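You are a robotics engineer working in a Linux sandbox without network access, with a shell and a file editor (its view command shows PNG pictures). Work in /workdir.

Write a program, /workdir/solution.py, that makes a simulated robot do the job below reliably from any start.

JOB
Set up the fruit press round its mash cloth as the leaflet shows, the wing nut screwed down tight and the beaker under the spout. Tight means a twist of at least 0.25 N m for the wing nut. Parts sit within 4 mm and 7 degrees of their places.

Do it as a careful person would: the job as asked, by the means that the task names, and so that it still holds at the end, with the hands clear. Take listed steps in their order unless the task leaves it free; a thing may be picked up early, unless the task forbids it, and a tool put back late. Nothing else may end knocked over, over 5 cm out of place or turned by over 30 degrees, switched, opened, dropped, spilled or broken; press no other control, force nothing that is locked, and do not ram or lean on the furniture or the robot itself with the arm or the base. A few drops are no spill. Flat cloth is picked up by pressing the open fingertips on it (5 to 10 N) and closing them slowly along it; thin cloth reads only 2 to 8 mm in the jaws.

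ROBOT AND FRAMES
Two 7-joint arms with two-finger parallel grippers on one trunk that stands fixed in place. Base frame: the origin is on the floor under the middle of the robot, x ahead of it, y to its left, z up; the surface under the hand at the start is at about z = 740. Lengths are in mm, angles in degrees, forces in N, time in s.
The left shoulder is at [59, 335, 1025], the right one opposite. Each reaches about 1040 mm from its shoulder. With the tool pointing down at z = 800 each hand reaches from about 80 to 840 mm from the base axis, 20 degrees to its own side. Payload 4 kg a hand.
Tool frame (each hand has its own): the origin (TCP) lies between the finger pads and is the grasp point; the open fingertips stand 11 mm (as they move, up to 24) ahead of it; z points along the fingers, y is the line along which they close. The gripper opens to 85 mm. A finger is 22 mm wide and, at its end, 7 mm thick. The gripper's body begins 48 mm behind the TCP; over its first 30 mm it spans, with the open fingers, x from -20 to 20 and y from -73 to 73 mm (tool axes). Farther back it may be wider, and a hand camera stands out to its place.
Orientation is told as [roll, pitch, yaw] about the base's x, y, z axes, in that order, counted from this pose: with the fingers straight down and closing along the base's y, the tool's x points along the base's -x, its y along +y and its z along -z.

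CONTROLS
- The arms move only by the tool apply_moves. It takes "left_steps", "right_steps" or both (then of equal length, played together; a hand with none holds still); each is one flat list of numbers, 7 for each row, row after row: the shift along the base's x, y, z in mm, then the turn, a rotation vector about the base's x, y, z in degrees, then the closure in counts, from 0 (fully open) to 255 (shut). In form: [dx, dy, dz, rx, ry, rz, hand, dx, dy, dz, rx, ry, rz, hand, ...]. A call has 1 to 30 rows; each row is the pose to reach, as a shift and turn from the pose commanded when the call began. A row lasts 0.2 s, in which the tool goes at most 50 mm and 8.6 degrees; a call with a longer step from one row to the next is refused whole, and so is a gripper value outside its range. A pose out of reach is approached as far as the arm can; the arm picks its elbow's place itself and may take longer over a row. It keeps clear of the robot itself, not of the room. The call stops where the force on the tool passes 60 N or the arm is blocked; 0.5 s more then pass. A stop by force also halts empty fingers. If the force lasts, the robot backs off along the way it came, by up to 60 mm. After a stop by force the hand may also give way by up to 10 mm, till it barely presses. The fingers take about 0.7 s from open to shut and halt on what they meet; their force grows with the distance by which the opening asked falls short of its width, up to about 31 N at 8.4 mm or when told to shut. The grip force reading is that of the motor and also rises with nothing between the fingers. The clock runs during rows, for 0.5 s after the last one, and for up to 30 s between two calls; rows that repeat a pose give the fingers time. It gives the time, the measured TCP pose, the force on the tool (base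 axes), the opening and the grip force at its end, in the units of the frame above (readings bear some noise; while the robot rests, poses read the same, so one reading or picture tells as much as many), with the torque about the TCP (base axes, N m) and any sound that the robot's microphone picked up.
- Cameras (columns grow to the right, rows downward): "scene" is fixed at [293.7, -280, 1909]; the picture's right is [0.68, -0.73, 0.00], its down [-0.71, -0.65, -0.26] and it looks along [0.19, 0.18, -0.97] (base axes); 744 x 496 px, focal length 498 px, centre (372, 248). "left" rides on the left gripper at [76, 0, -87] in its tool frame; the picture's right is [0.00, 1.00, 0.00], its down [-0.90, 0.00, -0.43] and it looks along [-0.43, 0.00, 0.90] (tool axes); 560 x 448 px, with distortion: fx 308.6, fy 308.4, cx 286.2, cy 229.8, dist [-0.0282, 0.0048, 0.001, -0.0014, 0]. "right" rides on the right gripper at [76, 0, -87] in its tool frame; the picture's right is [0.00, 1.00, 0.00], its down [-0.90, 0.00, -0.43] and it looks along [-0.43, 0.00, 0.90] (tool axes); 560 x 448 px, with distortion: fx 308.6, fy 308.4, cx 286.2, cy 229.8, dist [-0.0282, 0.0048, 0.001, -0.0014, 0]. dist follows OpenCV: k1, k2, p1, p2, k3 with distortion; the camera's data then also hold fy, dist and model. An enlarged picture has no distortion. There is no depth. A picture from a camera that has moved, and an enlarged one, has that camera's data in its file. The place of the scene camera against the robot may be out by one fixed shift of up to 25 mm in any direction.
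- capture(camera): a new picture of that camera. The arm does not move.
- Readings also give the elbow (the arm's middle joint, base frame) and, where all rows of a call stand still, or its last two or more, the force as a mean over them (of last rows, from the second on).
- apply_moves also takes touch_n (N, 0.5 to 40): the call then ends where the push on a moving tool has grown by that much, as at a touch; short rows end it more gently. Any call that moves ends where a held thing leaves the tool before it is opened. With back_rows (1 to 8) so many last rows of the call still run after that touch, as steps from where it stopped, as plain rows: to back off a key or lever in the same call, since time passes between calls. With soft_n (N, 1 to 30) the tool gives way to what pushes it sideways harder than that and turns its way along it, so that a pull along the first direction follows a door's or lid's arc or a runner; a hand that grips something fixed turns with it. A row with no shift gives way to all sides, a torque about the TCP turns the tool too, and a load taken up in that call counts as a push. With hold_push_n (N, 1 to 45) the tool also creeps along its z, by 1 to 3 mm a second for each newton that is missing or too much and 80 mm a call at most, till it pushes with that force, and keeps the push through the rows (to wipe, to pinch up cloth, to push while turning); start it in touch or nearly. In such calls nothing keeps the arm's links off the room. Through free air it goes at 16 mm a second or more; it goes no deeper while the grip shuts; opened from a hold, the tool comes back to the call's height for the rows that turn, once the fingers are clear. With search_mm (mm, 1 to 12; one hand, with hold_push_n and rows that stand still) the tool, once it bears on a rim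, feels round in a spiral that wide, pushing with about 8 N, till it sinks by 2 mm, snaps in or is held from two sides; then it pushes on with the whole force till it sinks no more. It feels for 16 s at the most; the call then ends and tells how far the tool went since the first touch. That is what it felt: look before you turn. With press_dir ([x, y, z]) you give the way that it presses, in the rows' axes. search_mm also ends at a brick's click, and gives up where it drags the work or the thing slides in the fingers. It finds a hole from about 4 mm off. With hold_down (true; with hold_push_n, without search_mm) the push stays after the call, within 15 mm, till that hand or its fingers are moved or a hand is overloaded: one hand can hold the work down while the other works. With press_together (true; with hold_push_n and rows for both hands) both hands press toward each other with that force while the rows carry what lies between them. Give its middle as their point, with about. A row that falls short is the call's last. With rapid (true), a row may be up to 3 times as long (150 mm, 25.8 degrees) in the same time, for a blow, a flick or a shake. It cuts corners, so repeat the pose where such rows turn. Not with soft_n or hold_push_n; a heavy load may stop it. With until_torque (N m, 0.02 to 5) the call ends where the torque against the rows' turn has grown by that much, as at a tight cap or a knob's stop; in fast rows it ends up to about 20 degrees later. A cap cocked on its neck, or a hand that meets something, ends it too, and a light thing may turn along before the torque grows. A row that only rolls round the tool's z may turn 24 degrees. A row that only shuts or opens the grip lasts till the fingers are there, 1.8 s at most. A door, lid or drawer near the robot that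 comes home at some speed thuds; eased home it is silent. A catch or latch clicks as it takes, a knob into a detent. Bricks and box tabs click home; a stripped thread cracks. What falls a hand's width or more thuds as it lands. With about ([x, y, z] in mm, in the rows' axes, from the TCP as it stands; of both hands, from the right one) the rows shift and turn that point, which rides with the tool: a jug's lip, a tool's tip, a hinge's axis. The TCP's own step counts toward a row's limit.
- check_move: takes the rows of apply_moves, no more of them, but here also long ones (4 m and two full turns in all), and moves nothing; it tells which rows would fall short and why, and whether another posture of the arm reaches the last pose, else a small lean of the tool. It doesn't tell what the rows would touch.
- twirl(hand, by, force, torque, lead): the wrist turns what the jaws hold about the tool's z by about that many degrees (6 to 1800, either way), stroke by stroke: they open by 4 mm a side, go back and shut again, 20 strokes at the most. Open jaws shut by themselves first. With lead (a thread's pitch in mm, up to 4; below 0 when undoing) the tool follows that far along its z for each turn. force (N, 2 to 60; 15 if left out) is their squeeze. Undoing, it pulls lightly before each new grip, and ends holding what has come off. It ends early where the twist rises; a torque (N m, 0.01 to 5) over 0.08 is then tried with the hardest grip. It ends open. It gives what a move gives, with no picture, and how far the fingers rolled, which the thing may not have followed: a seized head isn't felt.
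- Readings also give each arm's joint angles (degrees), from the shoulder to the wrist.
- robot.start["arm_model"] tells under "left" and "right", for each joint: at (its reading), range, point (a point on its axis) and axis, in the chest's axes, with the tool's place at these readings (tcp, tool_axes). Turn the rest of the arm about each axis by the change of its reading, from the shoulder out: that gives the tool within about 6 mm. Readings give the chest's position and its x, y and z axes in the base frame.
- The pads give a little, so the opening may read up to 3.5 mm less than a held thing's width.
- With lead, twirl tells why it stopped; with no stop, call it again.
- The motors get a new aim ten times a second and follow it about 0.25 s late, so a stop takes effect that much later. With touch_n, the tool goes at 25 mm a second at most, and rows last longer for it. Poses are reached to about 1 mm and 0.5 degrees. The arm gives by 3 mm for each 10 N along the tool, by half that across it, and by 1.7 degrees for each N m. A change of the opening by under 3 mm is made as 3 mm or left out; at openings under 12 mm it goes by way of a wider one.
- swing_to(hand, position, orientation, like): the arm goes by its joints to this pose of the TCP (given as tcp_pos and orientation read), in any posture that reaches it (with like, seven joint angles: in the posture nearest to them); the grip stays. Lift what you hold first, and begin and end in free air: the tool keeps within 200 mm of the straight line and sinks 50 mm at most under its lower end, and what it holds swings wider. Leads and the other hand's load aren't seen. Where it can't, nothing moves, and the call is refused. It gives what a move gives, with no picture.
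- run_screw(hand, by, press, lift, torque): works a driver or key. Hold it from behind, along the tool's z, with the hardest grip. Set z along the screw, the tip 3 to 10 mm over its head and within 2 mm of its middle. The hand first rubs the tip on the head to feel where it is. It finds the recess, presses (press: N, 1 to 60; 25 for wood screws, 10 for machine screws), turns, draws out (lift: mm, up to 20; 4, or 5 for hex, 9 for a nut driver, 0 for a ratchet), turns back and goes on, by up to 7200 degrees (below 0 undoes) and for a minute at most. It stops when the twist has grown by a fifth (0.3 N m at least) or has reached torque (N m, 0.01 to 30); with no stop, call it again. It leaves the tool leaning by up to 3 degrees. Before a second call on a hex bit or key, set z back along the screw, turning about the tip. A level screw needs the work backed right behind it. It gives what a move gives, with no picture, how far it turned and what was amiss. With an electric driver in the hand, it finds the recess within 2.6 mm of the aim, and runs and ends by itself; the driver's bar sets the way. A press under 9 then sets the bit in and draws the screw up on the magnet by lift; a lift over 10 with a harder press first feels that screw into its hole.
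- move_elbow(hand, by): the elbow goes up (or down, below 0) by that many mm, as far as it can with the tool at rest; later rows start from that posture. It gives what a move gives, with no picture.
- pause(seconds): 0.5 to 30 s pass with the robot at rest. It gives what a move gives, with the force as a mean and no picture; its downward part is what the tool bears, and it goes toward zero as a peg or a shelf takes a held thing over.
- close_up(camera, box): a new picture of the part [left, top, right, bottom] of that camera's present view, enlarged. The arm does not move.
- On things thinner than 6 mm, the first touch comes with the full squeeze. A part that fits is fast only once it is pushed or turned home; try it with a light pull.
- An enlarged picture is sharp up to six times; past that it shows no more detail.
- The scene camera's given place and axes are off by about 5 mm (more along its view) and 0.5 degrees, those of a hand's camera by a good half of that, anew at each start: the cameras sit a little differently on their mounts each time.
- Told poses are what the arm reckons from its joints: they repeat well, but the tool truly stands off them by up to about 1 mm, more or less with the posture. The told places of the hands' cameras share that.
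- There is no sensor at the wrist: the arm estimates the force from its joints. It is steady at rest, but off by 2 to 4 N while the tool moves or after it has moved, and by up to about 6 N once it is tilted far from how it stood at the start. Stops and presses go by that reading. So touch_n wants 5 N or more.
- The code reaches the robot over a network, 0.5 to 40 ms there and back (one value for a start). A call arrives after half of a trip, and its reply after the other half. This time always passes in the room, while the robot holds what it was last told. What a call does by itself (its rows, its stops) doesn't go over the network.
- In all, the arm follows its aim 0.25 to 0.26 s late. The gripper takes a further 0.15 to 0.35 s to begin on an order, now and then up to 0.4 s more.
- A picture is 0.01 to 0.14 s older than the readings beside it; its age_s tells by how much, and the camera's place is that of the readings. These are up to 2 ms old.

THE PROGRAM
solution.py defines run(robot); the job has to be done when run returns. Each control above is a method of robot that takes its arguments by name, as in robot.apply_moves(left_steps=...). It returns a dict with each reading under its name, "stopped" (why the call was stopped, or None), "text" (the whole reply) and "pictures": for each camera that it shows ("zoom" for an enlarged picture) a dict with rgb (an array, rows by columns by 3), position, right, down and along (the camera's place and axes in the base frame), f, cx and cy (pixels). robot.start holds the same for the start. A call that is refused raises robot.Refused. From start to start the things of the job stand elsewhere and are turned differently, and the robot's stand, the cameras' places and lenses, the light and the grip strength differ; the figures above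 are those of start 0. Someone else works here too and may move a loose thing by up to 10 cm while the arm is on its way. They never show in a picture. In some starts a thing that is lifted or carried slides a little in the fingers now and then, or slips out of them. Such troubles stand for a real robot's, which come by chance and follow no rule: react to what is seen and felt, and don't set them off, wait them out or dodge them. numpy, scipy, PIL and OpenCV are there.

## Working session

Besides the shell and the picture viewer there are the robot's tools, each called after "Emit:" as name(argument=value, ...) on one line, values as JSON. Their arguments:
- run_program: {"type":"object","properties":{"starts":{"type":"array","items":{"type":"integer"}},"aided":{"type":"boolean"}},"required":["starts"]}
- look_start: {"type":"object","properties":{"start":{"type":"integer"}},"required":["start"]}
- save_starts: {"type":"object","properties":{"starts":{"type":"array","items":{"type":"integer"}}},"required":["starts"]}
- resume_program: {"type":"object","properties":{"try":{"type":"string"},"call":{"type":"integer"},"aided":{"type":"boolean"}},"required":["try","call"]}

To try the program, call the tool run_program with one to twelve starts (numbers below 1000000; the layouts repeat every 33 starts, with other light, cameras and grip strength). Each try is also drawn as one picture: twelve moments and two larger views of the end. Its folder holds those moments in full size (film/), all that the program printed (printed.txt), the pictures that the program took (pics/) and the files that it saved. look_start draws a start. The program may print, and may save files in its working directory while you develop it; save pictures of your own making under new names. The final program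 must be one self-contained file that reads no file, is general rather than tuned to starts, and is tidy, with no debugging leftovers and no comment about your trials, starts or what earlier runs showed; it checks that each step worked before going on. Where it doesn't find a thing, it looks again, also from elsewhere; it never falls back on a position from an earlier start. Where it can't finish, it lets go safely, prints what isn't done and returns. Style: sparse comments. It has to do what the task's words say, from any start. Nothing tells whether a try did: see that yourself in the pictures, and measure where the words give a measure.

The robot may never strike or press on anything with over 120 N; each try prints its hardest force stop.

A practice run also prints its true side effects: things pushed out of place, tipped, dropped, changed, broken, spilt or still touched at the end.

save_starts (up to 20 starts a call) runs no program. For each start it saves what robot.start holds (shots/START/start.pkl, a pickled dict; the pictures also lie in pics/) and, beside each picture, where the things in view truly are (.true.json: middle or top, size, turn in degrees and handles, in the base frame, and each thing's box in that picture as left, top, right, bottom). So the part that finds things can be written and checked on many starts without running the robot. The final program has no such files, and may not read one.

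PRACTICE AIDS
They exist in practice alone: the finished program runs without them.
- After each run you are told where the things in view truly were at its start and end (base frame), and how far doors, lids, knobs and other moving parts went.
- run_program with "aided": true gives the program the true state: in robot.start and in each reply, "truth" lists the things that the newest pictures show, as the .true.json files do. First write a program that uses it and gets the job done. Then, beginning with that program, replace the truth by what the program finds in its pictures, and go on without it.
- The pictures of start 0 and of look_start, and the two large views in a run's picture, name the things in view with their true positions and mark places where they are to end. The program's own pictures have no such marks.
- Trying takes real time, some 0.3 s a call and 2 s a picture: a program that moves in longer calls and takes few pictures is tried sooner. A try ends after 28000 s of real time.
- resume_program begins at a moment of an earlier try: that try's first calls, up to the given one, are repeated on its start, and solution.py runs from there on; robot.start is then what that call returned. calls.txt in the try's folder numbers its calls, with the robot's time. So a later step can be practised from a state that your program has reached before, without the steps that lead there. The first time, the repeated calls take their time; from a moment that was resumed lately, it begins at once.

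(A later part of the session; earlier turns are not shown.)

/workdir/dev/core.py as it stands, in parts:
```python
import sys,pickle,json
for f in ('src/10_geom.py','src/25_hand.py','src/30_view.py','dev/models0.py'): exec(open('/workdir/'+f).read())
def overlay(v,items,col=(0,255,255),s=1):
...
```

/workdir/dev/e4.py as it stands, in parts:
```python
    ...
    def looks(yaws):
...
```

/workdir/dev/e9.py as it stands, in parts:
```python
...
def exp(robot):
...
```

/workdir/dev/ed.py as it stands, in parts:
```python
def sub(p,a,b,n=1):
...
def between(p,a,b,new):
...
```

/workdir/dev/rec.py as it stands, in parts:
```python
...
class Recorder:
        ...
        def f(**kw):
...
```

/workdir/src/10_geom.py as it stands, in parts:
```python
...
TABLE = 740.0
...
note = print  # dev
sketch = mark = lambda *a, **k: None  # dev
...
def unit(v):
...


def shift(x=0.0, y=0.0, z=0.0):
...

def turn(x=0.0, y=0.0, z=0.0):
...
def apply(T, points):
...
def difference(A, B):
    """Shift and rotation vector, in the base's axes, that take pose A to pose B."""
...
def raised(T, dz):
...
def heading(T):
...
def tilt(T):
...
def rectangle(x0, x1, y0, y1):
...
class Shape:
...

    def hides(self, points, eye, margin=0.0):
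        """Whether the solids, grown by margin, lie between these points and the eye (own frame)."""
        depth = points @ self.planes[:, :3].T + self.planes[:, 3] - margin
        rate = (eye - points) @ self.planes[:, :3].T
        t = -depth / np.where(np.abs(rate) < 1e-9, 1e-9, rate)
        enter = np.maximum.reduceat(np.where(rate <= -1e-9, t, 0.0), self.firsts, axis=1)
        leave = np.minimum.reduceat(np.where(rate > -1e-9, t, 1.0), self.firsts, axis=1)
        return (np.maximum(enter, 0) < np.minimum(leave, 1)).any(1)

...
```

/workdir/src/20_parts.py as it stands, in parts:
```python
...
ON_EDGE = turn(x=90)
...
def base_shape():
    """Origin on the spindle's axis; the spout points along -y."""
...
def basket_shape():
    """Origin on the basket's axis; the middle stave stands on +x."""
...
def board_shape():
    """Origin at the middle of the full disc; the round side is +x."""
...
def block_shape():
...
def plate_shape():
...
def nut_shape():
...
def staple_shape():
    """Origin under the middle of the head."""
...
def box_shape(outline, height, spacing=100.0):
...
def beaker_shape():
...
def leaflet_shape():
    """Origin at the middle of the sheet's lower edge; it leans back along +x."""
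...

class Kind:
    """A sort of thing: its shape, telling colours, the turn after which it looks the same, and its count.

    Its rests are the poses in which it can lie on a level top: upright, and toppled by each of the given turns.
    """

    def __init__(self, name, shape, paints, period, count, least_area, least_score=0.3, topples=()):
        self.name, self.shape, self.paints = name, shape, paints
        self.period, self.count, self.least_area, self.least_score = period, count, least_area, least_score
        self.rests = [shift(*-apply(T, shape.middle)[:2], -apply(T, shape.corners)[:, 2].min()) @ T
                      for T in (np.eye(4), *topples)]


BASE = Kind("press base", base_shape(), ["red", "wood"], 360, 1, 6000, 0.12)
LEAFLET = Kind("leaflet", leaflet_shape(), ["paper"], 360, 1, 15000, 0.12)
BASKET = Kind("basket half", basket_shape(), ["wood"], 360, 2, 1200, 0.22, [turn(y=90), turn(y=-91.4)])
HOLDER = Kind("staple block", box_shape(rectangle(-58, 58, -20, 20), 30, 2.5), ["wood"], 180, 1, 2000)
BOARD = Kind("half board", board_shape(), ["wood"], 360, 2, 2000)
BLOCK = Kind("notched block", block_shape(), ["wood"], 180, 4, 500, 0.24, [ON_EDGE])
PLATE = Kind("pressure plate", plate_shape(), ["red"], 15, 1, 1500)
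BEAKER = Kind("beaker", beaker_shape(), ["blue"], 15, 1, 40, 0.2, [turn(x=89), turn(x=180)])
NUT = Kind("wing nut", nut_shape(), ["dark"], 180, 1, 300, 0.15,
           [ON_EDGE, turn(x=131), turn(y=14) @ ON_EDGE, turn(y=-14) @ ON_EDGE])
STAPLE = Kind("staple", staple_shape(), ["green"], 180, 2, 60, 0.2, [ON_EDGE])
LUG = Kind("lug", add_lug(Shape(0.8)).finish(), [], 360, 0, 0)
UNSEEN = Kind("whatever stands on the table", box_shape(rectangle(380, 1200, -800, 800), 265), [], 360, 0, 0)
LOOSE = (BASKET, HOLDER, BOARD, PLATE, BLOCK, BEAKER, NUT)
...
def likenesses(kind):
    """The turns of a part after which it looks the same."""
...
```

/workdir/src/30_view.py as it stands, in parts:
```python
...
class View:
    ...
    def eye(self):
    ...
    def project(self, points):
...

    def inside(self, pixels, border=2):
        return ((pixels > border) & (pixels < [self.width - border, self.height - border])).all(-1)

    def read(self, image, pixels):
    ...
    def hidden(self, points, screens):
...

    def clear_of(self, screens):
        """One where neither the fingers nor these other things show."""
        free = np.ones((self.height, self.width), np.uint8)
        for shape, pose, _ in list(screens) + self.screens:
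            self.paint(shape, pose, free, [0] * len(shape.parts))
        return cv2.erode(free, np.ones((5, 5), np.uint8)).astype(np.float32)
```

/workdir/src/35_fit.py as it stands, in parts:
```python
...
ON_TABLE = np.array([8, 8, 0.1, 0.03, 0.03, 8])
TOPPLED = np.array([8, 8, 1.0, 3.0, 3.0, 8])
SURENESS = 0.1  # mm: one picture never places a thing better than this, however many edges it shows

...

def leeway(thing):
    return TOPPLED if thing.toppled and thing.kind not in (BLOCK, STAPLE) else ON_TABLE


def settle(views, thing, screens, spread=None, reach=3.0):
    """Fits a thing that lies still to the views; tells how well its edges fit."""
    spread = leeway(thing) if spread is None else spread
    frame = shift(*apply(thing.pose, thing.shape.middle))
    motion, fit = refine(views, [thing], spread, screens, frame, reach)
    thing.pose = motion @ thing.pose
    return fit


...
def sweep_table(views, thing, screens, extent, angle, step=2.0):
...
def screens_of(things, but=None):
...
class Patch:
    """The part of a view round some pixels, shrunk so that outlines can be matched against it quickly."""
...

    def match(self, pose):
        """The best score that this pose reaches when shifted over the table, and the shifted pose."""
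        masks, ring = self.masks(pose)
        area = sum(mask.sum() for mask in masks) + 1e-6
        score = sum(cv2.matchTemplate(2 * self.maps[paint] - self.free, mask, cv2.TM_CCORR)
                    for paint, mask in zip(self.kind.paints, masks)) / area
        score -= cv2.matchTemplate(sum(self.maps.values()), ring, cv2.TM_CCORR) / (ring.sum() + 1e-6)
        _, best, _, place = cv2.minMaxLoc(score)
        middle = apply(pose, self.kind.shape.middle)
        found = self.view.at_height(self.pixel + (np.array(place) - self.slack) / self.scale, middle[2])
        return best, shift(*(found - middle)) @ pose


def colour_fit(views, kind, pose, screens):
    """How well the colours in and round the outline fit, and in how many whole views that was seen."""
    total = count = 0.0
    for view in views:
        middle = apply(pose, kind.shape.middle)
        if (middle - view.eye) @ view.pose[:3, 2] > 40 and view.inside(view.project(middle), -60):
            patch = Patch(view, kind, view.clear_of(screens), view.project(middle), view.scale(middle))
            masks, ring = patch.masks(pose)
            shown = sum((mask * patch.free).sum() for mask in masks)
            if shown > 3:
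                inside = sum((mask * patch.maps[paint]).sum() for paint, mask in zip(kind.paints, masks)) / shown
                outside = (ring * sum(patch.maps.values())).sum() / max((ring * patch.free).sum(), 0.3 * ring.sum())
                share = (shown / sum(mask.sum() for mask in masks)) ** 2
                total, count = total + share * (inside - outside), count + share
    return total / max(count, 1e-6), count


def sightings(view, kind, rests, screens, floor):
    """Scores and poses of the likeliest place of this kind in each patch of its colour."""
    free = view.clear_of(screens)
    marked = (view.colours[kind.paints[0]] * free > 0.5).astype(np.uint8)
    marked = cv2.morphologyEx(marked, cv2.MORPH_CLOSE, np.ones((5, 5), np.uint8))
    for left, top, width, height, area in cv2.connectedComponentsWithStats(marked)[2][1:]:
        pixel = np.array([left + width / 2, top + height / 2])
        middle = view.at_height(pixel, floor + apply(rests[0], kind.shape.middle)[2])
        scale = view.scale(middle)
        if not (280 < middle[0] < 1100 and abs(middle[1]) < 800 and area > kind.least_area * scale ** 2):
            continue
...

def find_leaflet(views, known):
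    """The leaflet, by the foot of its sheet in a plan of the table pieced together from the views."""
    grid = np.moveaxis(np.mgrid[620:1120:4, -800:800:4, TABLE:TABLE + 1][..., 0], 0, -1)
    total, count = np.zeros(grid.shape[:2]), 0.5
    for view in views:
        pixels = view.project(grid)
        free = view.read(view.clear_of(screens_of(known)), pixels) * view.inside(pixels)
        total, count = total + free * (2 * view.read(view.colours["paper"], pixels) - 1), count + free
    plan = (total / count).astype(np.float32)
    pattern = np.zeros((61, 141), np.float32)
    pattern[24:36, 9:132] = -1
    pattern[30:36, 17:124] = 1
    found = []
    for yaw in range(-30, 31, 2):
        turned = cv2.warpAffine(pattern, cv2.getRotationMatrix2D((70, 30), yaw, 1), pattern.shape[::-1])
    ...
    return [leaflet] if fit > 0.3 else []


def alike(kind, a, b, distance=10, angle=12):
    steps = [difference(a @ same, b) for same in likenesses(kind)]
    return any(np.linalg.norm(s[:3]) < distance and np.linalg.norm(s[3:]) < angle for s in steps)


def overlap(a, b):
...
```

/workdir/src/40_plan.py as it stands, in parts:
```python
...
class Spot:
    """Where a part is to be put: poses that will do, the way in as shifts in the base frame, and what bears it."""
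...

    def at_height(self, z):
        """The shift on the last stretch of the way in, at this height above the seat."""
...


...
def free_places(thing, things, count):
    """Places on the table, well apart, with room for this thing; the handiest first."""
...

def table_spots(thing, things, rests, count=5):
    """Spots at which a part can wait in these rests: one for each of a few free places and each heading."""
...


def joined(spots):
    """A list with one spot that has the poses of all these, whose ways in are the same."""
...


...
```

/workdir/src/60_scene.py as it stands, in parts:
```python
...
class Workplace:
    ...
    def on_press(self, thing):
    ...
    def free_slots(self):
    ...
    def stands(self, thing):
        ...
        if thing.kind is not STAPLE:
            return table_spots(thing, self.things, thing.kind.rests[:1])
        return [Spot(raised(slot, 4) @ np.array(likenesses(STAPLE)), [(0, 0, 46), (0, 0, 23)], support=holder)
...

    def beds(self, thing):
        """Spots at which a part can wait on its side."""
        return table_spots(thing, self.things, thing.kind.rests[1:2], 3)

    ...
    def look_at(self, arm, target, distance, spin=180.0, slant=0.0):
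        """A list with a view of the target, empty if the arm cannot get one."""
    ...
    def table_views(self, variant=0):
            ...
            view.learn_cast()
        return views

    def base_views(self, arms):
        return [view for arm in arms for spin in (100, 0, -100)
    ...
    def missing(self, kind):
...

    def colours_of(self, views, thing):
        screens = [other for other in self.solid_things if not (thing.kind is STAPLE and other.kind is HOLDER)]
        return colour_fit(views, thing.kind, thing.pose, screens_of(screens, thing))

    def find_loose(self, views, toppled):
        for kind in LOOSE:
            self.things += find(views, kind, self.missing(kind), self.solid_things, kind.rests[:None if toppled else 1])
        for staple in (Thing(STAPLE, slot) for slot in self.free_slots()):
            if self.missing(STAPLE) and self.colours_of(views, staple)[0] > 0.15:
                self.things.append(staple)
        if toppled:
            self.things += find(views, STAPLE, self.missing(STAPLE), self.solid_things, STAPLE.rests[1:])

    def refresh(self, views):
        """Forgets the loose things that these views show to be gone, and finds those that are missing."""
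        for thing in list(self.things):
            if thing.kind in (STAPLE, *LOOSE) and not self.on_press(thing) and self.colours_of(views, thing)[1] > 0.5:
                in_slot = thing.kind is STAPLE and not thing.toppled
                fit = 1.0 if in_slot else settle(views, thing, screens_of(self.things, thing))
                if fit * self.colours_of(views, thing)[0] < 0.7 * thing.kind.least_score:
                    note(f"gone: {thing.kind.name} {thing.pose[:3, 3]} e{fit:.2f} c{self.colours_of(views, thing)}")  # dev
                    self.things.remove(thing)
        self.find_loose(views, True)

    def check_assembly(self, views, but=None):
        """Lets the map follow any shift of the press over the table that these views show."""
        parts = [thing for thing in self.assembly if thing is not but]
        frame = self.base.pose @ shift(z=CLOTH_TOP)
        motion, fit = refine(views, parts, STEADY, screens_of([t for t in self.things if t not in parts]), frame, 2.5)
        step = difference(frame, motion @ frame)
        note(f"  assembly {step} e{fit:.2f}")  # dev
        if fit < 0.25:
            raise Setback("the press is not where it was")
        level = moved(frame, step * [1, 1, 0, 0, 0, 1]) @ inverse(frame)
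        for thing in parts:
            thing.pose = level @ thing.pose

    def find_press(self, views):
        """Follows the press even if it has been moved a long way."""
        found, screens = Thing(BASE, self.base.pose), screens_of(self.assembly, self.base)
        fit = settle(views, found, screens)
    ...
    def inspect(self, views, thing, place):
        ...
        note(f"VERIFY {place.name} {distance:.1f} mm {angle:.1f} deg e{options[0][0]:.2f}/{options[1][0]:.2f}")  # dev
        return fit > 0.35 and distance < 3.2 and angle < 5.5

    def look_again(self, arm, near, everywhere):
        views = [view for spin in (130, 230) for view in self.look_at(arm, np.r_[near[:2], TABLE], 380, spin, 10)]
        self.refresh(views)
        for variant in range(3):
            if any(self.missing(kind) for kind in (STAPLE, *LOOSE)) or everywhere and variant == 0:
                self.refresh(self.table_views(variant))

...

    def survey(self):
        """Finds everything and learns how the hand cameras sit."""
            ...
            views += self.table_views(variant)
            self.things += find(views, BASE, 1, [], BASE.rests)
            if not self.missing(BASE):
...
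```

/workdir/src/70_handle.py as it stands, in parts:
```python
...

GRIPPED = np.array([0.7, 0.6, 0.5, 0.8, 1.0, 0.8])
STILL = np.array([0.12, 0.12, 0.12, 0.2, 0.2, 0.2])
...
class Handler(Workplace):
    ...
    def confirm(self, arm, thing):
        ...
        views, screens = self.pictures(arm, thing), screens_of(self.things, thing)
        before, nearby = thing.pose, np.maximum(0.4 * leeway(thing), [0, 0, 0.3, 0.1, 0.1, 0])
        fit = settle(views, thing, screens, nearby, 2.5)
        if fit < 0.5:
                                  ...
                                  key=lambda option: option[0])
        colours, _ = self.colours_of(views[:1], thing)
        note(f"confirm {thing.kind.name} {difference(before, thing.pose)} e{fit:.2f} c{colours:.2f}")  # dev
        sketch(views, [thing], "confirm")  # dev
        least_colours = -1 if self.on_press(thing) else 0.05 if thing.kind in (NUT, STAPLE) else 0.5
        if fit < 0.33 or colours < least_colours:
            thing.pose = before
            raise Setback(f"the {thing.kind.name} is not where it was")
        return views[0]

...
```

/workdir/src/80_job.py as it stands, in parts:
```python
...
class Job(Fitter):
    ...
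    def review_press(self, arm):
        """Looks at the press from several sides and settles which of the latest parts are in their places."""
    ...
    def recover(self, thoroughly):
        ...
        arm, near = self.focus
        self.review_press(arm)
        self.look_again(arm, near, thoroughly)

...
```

```bash
cd /workdir && cp -r src /tmp/src_026 && mkdir -p keep && cp -r src keep/src_026 && python - <<'E'
exec(open('/workdir/dev/ed.py').read())
# kinds
between('20_parts.py','class Kind:','LUG = Kind','''class Kind:
    """A sort of thing: its shape, telling colours, the turn after which it looks the same, and its count.

    Its bed is the turn that lays it on its side, if it can wait like that.
    """

    def __init__(self, name, shape, paints, period, count, least_area, least_score=0.3, bed=None):
        self.name, self.shape, self.paints, self.bed = name, shape, paints, bed
        self.period, self.count, self.least_area, self.least_score = period, count, least_area, least_score


BASE = Kind("press base", base_shape(), ["red", "wood"], 360, 1, 6000, 0.12)
LEAFLET = Kind("leaflet", leaflet_shape(), ["paper"], 360, 1, 15000, 0.12)
BASKET = Kind("basket half", basket_shape(), ["wood"], 360, 2, 1200, 0.22, turn(y=90))
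HOLDER = Kind("staple block", box_shape(rectangle(-58, 58, -20, 20), 30, 2.5), ["wood"], 180, 1, 2000)
BOARD = Kind("half board", board_shape(), ["wood"], 360, 2, 2000)
BLOCK = Kind("notched block", block_shape(), ["wood"], 180, 4, 500, 0.24, ON_EDGE)
PLATE = Kind("pressure plate", plate_shape(), ["red"], 15, 1, 1500)
BEAKER = Kind("beaker", beaker_shape(), ["blue"], 15, 1, 40, 0.2, turn(x=89))
NUT = Kind("wing nut", nut_shape(), ["dark"], 180, 1, 300, 0.15, ON_EDGE)
STAPLE = Kind("staple", staple_shape(), ["green"], 180, 2, 60, 0.2, ON_EDGE)
''')
sub('20_parts.py','''    def hides(self, points, eye, margin=0.0):''','''    def resting(self, pose):
        """The pose, turned like this one, in which the shape stands over the origin and touches z = 0."""
        return shift(*-apply(pose, self.middle)[:2], -apply(pose, self.corners)[:, 2].min()) @ pose

    def hides(self, points, eye, margin=0.0):''')
# views
between('30_view.py','    def clear_of(',None,'''    def clear_of(self, screens, paints=None):
        """One where neither the fingers nor these things show; with paints, only what looks like those counts."""
        free = np.ones((self.height, self.width), np.uint8)
        for shape, pose, _ in sorted(screens, key=lambda screen: screen[1][2, 3]):
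            self.paint(shape, pose, free, [int(bool(paints) and paint not in (*paints, "paper", "cloth"))
                                           for paint in shape.paints])
        for shape, pose, _ in self.screens:
            self.paint(shape, pose, free, [0] * len(shape.parts))
        return cv2.erode(free, np.ones((5, 5), np.uint8)).astype(np.float32)

    def blobs(self, paint, free):
        """Middle, longer side and area, in pixels, of each patch of this paint."""
        marked = (self.colours[paint] * free > 0.5).astype(np.uint8)
        marked = cv2.morphologyEx(marked, cv2.MORPH_CLOSE, np.ones((5, 5), np.uint8))
        return [(np.array([left + width / 2, top + height / 2]), max(width, height), area)
                for left, top, width, height, area in cv2.connectedComponentsWithStats(marked)[2][1:] if area > 12]


''')
between('30_view.py','    def at_height(','    def inside(','''    def ray(self, pixel):
        """The direction in which this pixel looks."""
        aim = np.array(pixel, float)
        for _ in range(3):
            ray = self.pose[:3, :3] @ np.r_[(aim - self.centre) / self.focal, 1]
            aim += pixel - self.project(self.eye + 100 * ray)
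        return unit(ray)

    def at_height(self, pixel, z):
        """The point at this height that shows in this pixel."""
        ray = self.ray(pixel)
        return self.eye + ray * (z - self.eye[2]) / min(ray[2], -1e-3)

''')
# fitting
sub('35_fit.py','''TOPPLED = np.array([8, 8, 1.0, 3.0, 3.0, 8])
''','''ANYHOW = np.array([8, 8, 8, 10, 10, 10])
''')
between('35_fit.py','def leeway(','    frame = shift(*apply(thing.pose','''def settle(views, thing, screens, spread=ON_TABLE, reach=3.0):
    """Fits a thing that lies still to the views; tells how well its edges fit."""
''')
between('35_fit.py','    def match(self, pose):','def find_leaflet(','''    def match(self, pose):
        """The best score that this pose reaches when shifted, and the pixel at which its middle then shows."""
        masks, ring = self.masks(pose)
        area = sum(mask.sum() for mask in masks) + 1e-6
        score = sum(cv2.matchTemplate(2 * self.maps[paint] - self.free, mask, cv2.TM_CCORR)
                    for paint, mask in zip(self.kind.paints, masks)) / area
        score -= cv2.matchTemplate(sum(self.maps.values()), ring, cv2.TM_CCORR) / (ring.sum() + 1e-6)
        _, best, _, place = cv2.minMaxLoc(score)
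        return best, self.pixel + (np.array(place) - self.slack) / self.scale

    def best_of(self, middle, yaws):
        """Score, heading and middle of the best match of an upright thing near this middle."""
        score, pixel, yaw = max(((*self.match(centred(self.kind, middle, turn(z=yaw))), yaw) for yaw in yaws),
                                key=lambda found: found[0])
        return score, yaw, self.view.at_height(pixel, middle[2])


def centred(kind, middle, orientation):
    return shift(*middle) @ orientation @ shift(*-kind.shape.middle)


def colour_fit(views, kind, pose, screens):
    """How well the colours in and round the outline fit, and in how many whole views that was seen."""
    middle, total, count = apply(pose, kind.shape.middle), 0.0, 0.0
    painted = np.concatenate([s for s, paint in zip(kind.shape.solids, kind.shape.paints) if paint in kind.paints])
    painted = apply(pose, 0.8 * painted + 0.2 * painted.mean(0))
    for view in views:
        if (middle - view.eye) @ view.pose[:3, 2] > 40 and view.inside(view.project(middle), -60):
            in_front = [screen for screen in screens if view.hidden(painted, [screen]).mean() > 0.15]
            free = view.clear_of(in_front) * view.clear_of(screens, kind.paints)
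            patch = Patch(view, kind, free, view.project(middle), view.scale(middle))
            masks, ring = patch.masks(pose)
            shown = sum((mask * patch.free).sum() for mask in masks)
            if shown > 3:
                inside = sum((mask * patch.maps[paint]).sum() for paint, mask in zip(kind.paints, masks)) / shown
                outside = (ring * sum(patch.maps.values())).sum() / max((ring * patch.free).sum(), 0.3 * ring.sum())
                share = (shown / sum(mask.sum() for mask in masks)) ** 2
                total, count = total + share * (inside - outside), count + share
    return total / max(count, 1e-6), count


def within_bounds(point):
    return 280 < point[0] < 1100 and abs(point[1]) < 800 and TABLE - 15 < point[2] < TABLE + 260


def sightings(view, kind, screens):
    """Scores and poses of the likeliest upright place of this kind in each patch of its colour."""
    free = view.clear_of(screens)
    for pixel, length, area in view.blobs(kind.paints[0], free):
        middle = view.at_height(pixel, TABLE + kind.shape.middle[2])
        scale = view.scale(middle)
        if within_bounds(middle) and area > kind.least_area * scale ** 2:
            size = kind.shape.radius * scale
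            patch = Patch(view, kind, free, pixel, scale, max(length / 2 - 0.4 * size, 0.7 * size))
            score, yaw, middle = patch.best_of(middle, range(0, kind.period, 15))
            if score > 0.15:
                score, yaw, middle = patch.best_of(middle, range(yaw - 9, yaw + 10, 3))
                yield score, centred(kind, middle, turn(z=yaw))


def merit(views, thing, screens, edges):
    """A score for a find, from the fit of its edges and of its colours."""
    colours, shown = colour_fit(views, thing.kind, thing.pose, screens)
    note(f"  {thing.kind.name} {apply(thing.pose, thing.shape.middle).round()} {heading(thing.pose):.0f} t{tilt(thing.pose):.0f} e{edges:.2f} c{colours:.2f} n{shown:.1f}")  # dev
    return edges * colours * min(shown / 0.5, 1)


def find(views, kind, count, known):
    """Up to count things of this kind that stand on the table in these views, besides the known ones."""
    found = []
    while len(found) < count:
        screens, scored = screens_of(known + found), []
        seen = [sighting for view in views for sighting in sightings(view, kind, screens)]
        for _, pose in sorted(seen, key=lambda sighting: -sighting[0])[:10 * count]:
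            if not any(alike(kind, pose, other.pose) for _, other in scored):
                thing = Thing(kind, pose)
                if kind is NUT:
                    sweep_table(views, thing, screens, 14, 24)
                edges = settle(views, thing, screens, reach=2 if kind is NUT else 5)
                scored.append((merit(views, thing, screens, edges), thing))
        before = len(found)
        for score, thing in sorted(scored, key=lambda entry: -entry[0]):
            if score > kind.least_score and len(found) < count and not any(overlap(thing, t) for t in known + found):
                found.append(thing)
        if len(found) == before:
            break
    return found


def crossing(eyes, rays, guess):
    """The point nearest to these lines of sight; along lines that all run one way, the guess decides."""
    across = np.eye(3) - np.asarray(rays)[:, :, None] * np.asarray(rays)[:, None]
    pull = np.einsum("nij,nj->i", across, eyes)
    return np.linalg.solve(across.sum(0) + 1e-3 * np.eye(3), pull + 1e-3 * np.asarray(guess))


def stray_points(views, kind, screens, near):
    """Points at which the kind's colour shows though no known thing accounts for it, the likeliest first."""
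    seen = []
    for view in views:
        for pixel, _, area in view.blobs(kind.paints[0], view.clear_of(screens, kind.paints)):
            low = view.at_height(pixel, TABLE + 10)
            if 0.5 * kind.least_area < area / view.scale(low) ** 2 < 8 * kind.shape.radius ** 2:
                seen.append((view.eye, view.ray(pixel), low))
    eyes, rays, lows = np.reshape(seen, (-1, 3, 3)).transpose(1, 0, 2)
    pairs = [[i, j] for i, j in itertools.combinations(range(len(seen)), 2) if (eyes[i] != eyes[j]).any()]
    points = list(filter(within_bounds, [*lows, *(crossing(eyes[k], rays[k], lows[k[0]]) for k in pairs)]))

    def support(point):
        misses = np.linalg.norm(np.cross(point - eyes, rays), axis=1) / (0.3 * kind.shape.radius + 2)
        return np.exp(-misses ** 2).sum() - np.linalg.norm((point - near)[:2]) / 300 - (point[2] - TABLE) / 250

    apart = []
    for point in sorted(points, key=support, reverse=True):
        if all(np.linalg.norm((point - other)[:2]) > kind.shape.radius + 25 for other in apart):
            apart.append(point)
    return apart


def orientations(kind):
    for slope in np.arange(0, 181, 22.5):
        count = max(1, round(16 * np.sin(np.radians(slope))))
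        for yaw, spin in itertools.product(np.arange(count) * 360 / count, np.arange(0, kind.period, 22.5)):
            yield turn(z=yaw) @ turn(x=slope) @ turn(z=spin)


def stray_poses(views, kind, point, screens):
    """Poses near this point, turned any way, whose outlines suit the colours in the views."""
    patches = [Patch(view, kind, view.clear_of(screens, kind.paints), view.project(point), view.scale(point),
                     kind.shape.radius * view.scale(point)) for view in views]

    def placed(middle, orientation):
        scores, pixels = zip(*(patch.match(centred(kind, middle, orientation)) for patch in patches))
        eyes, rays = [view.eye for view in views], [view.ray(pixel) for view, pixel in zip(views, pixels)]
        middle = crossing(eyes, rays, middle)
        miss = np.linalg.norm(np.cross(middle - eyes, rays), axis=1).mean()
        return np.mean(scores) - miss / kind.shape.radius, middle, orientation

    starts = []
    for found in sorted((placed(point, T) for T in orientations(kind)), key=lambda found: -found[0]):
        if len(starts) < 12 and not any(alike(kind, *(centred(kind, point, f[2]) for f in (found, other)), np.inf, 35)
                                        for other in starts):
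            starts.append(found)
    for found in starts:
        for angle in (12, 8, 5, 3):
            steps = angle * np.r_[np.zeros((1, 3)), np.eye(3), -np.eye(3)]
            found = max((placed(found[1], turn(*step) @ found[2]) for step in steps), key=lambda found: found[0])
        yield centred(kind, *found[1:])


def level(thing):
    """Stands a thing squarely on the table if it is nearly so; tells whether it was."""
    pose = min((thing.pose @ same for same in likenesses(thing.kind)), key=tilt)
    flat = shift(*apply(pose, thing.shape.middle)[:2], TABLE) @ thing.shape.resting(turn(z=heading(pose)))
    if alike(thing.kind, pose, flat, 3, 5):
        thing.pose = flat
    return thing.pose is flat


def find_stray(views, kind, point, known):
    """A list with the thing of this kind that lies near this point, whichever way up; empty if there is none."""
    screens, scored = screens_of(known), []
    for pose in stray_poses(views, kind, point, screens):
        thing = Thing(kind, pose)
        settle(views, thing, screens, ANYHOW, 4)
        edges = settle(views, thing, screens, ON_TABLE if level(thing) else ANYHOW, 2)
        sunk = TABLE - apply(thing.pose, thing.shape.corners)[:, 2].min()
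        if sunk < 3 and (kind is STAPLE or not any(overlap(thing, other) for other in known)):
            thing.pose = raised(thing.pose, sunk * (sunk > -1.5))
            scored.append((edges * merit(views, thing, screens, edges), thing))
    score, thing = max(scored, key=lambda entry: entry[0], default=(0, None))
    return [thing] if score > 0.5 * kind.least_score else []


''')
sub('35_fit.py','''    steps = [difference(a @ same, b) for same in likenesses(kind)]
''','''    middle = shift(*kind.shape.middle)
    steps = [difference(a @ same @ middle, b @ middle) for same in likenesses(kind)]
''')
# planning
between('40_plan.py','def table_spots(','def joined(','''def table_spots(thing, things, orientation, count):
    """Spots at which a part can wait turned like this: one for each of a few free places and each heading."""
    poses = thing.shape.resting(orientation) @ np.array(likenesses(thing.kind))
    return [Spot(shift(*place, TABLE) @ turn(z=yaw) @ poses, [(0, 0, 40), (0, 0, 14)])
            for place in free_places(thing, things, count)
            for yaw in range(0, thing.kind.period if tilt(orientation) < 5 else 360, 30)]


''')
sub('60_scene.py','table_spots(thing, self.things, thing.kind.rests[:1])','table_spots(thing, self.things, np.eye(4), 5)')
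sub('60_scene.py','''        return table_spots(thing, self.things, thing.kind.rests[1:2], 3)''','''        return [] if thing.kind.bed is None else table_spots(thing, self.things, thing.kind.bed, 3)''')
between('60_scene.py','    def colours_of(','    def check_assembly(','''    def colours_of(self, views, thing):
        return colour_fit(views, thing.kind, thing.pose, screens_of(self.solid_things, thing))

    def fill_slots(self, views):
        for staple in (Thing(STAPLE, slot) for slot in self.free_slots()):
            if self.missing(STAPLE) and self.colours_of(views, staple)[0] > 0.15:
                self.things.append(staple)

    def forget_moved(self, views):
        """Forgets the loose things that these views show to be gone."""
        for thing in list(self.things):
            if thing.kind in (STAPLE, *LOOSE) and not thing.place and self.colours_of(views, thing)[1] > 0.5:
                fit = 1.0 if thing.kind is STAPLE else settle(views, thing, screens_of(self.things, thing))
                if fit * self.colours_of(views, thing)[0] < 0.7 * thing.kind.least_score:
                    note(f"gone: {thing.kind.name} {thing.pose[:3, 3]} e{fit:.2f} c{self.colours_of(views, thing)}")  # dev
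                    self.things.remove(thing)

    def seek(self, kind, views, near):
        """Looks closely at the likeliest places for a missing thing; tells whether it was found."""
        screens = screens_of(self.solid_things)
        for point in stray_points(views, kind, screens, near)[:3]:
            arm = max(self.rig.arms, key=lambda arm: arm.side * point[1] - 200 * arm.parked)
            close = [view for spin in (80, 180, 280)
                     for view in self.look_at(arm, point, 180 + 1.5 * kind.shape.radius, spin, 22)]
            points = [other for other in stray_points(close, kind, screens, point)
                      if np.linalg.norm((other - point)[:2]) < 90]
            note(f"SEEK {kind.name} at {point} in {len(close)} views: {points[:2]}")  # dev
            found = find_stray(close, kind, points[0], self.solid_things) if points else []
            sketch(close, found, "seek")  # dev
            if found:
                self.things += found
                note(f"FOUND {kind.name} {apply(found[0].pose, kind.shape.middle)} {heading(found[0].pose):.0f} t{tilt(found[0].pose):.0f}")  # dev
                return True
        return False

    def refresh(self, views, near):
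        """Brings the map of the loose things up to date; tells whether all of them are in it."""
        self.forget_moved(views)
        return all([all(self.seek(kind, views, near) for _ in range(self.missing(kind))) for kind in (*LOOSE, STAPLE)])

''')
between('60_scene.py','    def look_again(','    def survey(','''    def look_again(self, arm, near, views, everywhere):
        """Looks round the place where something went wrong and, if need be, over the whole table."""
        views += [view for spin in (110, 250) for view in self.look_at(arm, np.r_[near[:2], TABLE], 380, spin, 18)]
        complete = self.refresh(views, near) and not everywhere
        for variant in range(2):
            complete = complete or self.refresh(self.table_views(variant + everywhere), near)

    def find_rest(self, views):
        if self.missing(LEAFLET):
            self.things += find_leaflet(views, self.solid_things)
        for kind in LOOSE:
            self.things += find(views, kind, self.missing(kind), self.solid_things)
        self.fill_slots(views)

''')
sub('60_scene.py','find(views, BASE, 1, [], BASE.rests)','find(views, BASE, 1, [])')
sub('60_scene.py','''        return fit > 0.35 and distance < 3.2 and angle < 5.5''','''        colours, shown = self.colours_of(views[:3 if len(views) > 2 else 1], thing)
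        note(f"  colours {colours:.2f} {shown:.2f}")  # dev
        absent = thing.kind in (STAPLE, PLATE, BEAKER) and shown > 0.2 and colours < 0.2
        return fit > 0.4 and not absent and distance < 3.2 and angle < 5.5''')
sub('70_handle.py','np.maximum(0.4 * leeway(thing), [0, 0, 0.3, 0.1, 0.1, 0])','NEARBY')
sub('70_handle.py','before, nearby = thing.pose, NEARBY','before = thing.pose')
sub('70_handle.py','screens, nearby, 2.5','screens, NEARBY, 2.5',0)
sub('70_handle.py','GRIPPED = np','NEARBY = np.array([3.0, 3.0, 0.3, 0.1, 0.1, 3.0])\nGRIPPED = np')
sub('70_handle.py','''        least_colours = -1 if self.on_press(thing) else 0.05 if thing.kind in (NUT, STAPLE) else 0.5
        if fit < 0.33 or colours < least_colours:
            thing.pose = before
''','''        if fit < 0.36 or shown > 0.3 and colours < (0.05 if thing.kind in (NUT, STAPLE) else 0.5):
            self.things.remove(thing)
''')
sub('70_handle.py','colours, _ = self.colours_of','colours, shown = self.colours_of')
sub('70_handle.py','c{colours:.2f}")','c{colours:.2f} n{shown:.2f}")')
sub('80_job.py','''        self.refresh(views)

''','''        return views

''')
sub('80_job.py','''        self.review_press(arm)
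        self.look_again(arm, near, thoroughly)''','''        self.look_again(arm, near, self.review_press(arm), thoroughly)''')
E
grep -n "rests\|leeway\|find_loose" src/*.py dev/t_*.py dev/e9.py | cut -c1-140
```

```text
src/35_fit.py:58:def leeway(thing):
src/35_fit.py:64:    spread = leeway(thing) if spread is None else spread
src/35_fit.py:192:def sightings(view, kind, rests, screens, floor):
src/35_fit.py:199:        middle = view.at_height(pixel, floor + apply(rests[0], kind.shape.middle)[2])
src/35_fit.py:205:        for rest in rests:
src/35_fit.py:215:def find(views, kind, count, known, rests, floor=TABLE):
src/35_fit.py:220:        seen = [sighting for view in views for sighting in sightings(view, kind, rests, screens, floor)]
src/35_fit.py:221:        for _, pose in sorted(seen, key=lambda sighting: -sighting[0])[:10 * count * len(rests)]:
src/40_plan.py:312:def table_spots(thing, things, rests, count=5):
src/40_plan.py:313:    """Spots at which a part can wait in these rests: one for each of a few free places and each heading."""
src/40_plan.py:316:            for place in free_places(thing, things, count) for rest in rests
src/60_scene.py:44:            return table_spots(thing, self.things, thing.kind.rests[:1])
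src/60_scene.py:50:        return table_spots(thing, self.things, thing.kind.rests[1:2], 3)
src/60_scene.py:126:    def find_loose(self, views, toppled):
src/60_scene.py:128:            self.things += find(views, kind, self.missing(kind), self.solid_things, kind.rests[:None if toppled else 1])
src/60_scene.py:133:            self.things += find(views, STAPLE, self.missing(STAPLE), self.solid_things, STAPLE.rests[1:])
src/60_scene.py:144:        self.find_loose(views, True)
src/60_scene.py:193:        self.find_loose(views, False)
src/60_scene.py:200:            self.things += find(views, BASE, 1, [], BASE.rests)
src/70_handle.py:21:        before, nearby = thing.pose, np.maximum(0.4 * leeway(thing), [0, 0, 0.3, 0.1, 0.1, 0])
dev/t_lying.py:20:        t.pose=shift(*(p0+rng.normal(0,60,2)),TABLE)@turn(z=rng.uniform(0,360))@K.rests[ri]Traceback (most recent call last):
  File "<stdin>", line 25, in <module>
  File "<string>", line 3, in sub
AssertionError: ('/workdir/src/20_parts.py', '    def hides(self, points, eye, margin=0.0):')
```

```bash
ls -t /tmp/bash_jobs.$UID/ | head -3; d=$(ls -td /tmp/bash_jobs.$UID/* | sed -n 2p); ls -la $d; grep -l "def stray_poses" /tmp/bash_jobs.$UID/*/* 2>/dev/null | head
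```

```text
8f1f07e63f93
total 152
drwxr-xr-x  9 agent agent   4096 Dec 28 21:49 .
drwxr-xr-x 22 root  root    4096 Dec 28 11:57 ..
drwxr-xr-x  2 agent agent   4096 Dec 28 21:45 dev
drwxr-xr-x  3 agent agent   4096 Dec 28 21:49 keep
drwxr-xr-x  2 agent agent   4096 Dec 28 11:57 pics
drwxr-xr-x 65 agent agent   4096 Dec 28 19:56 runs
drwxr-xr-x 22 agent agent   4096 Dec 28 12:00 shots
-rw-r--r--  1 agent agent 116009 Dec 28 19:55 solution.py
drwxr-xr-x  2 agent agent   4096 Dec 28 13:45 src
drwxr-xr-x  3 agent agent   4096 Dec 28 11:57 start0
```

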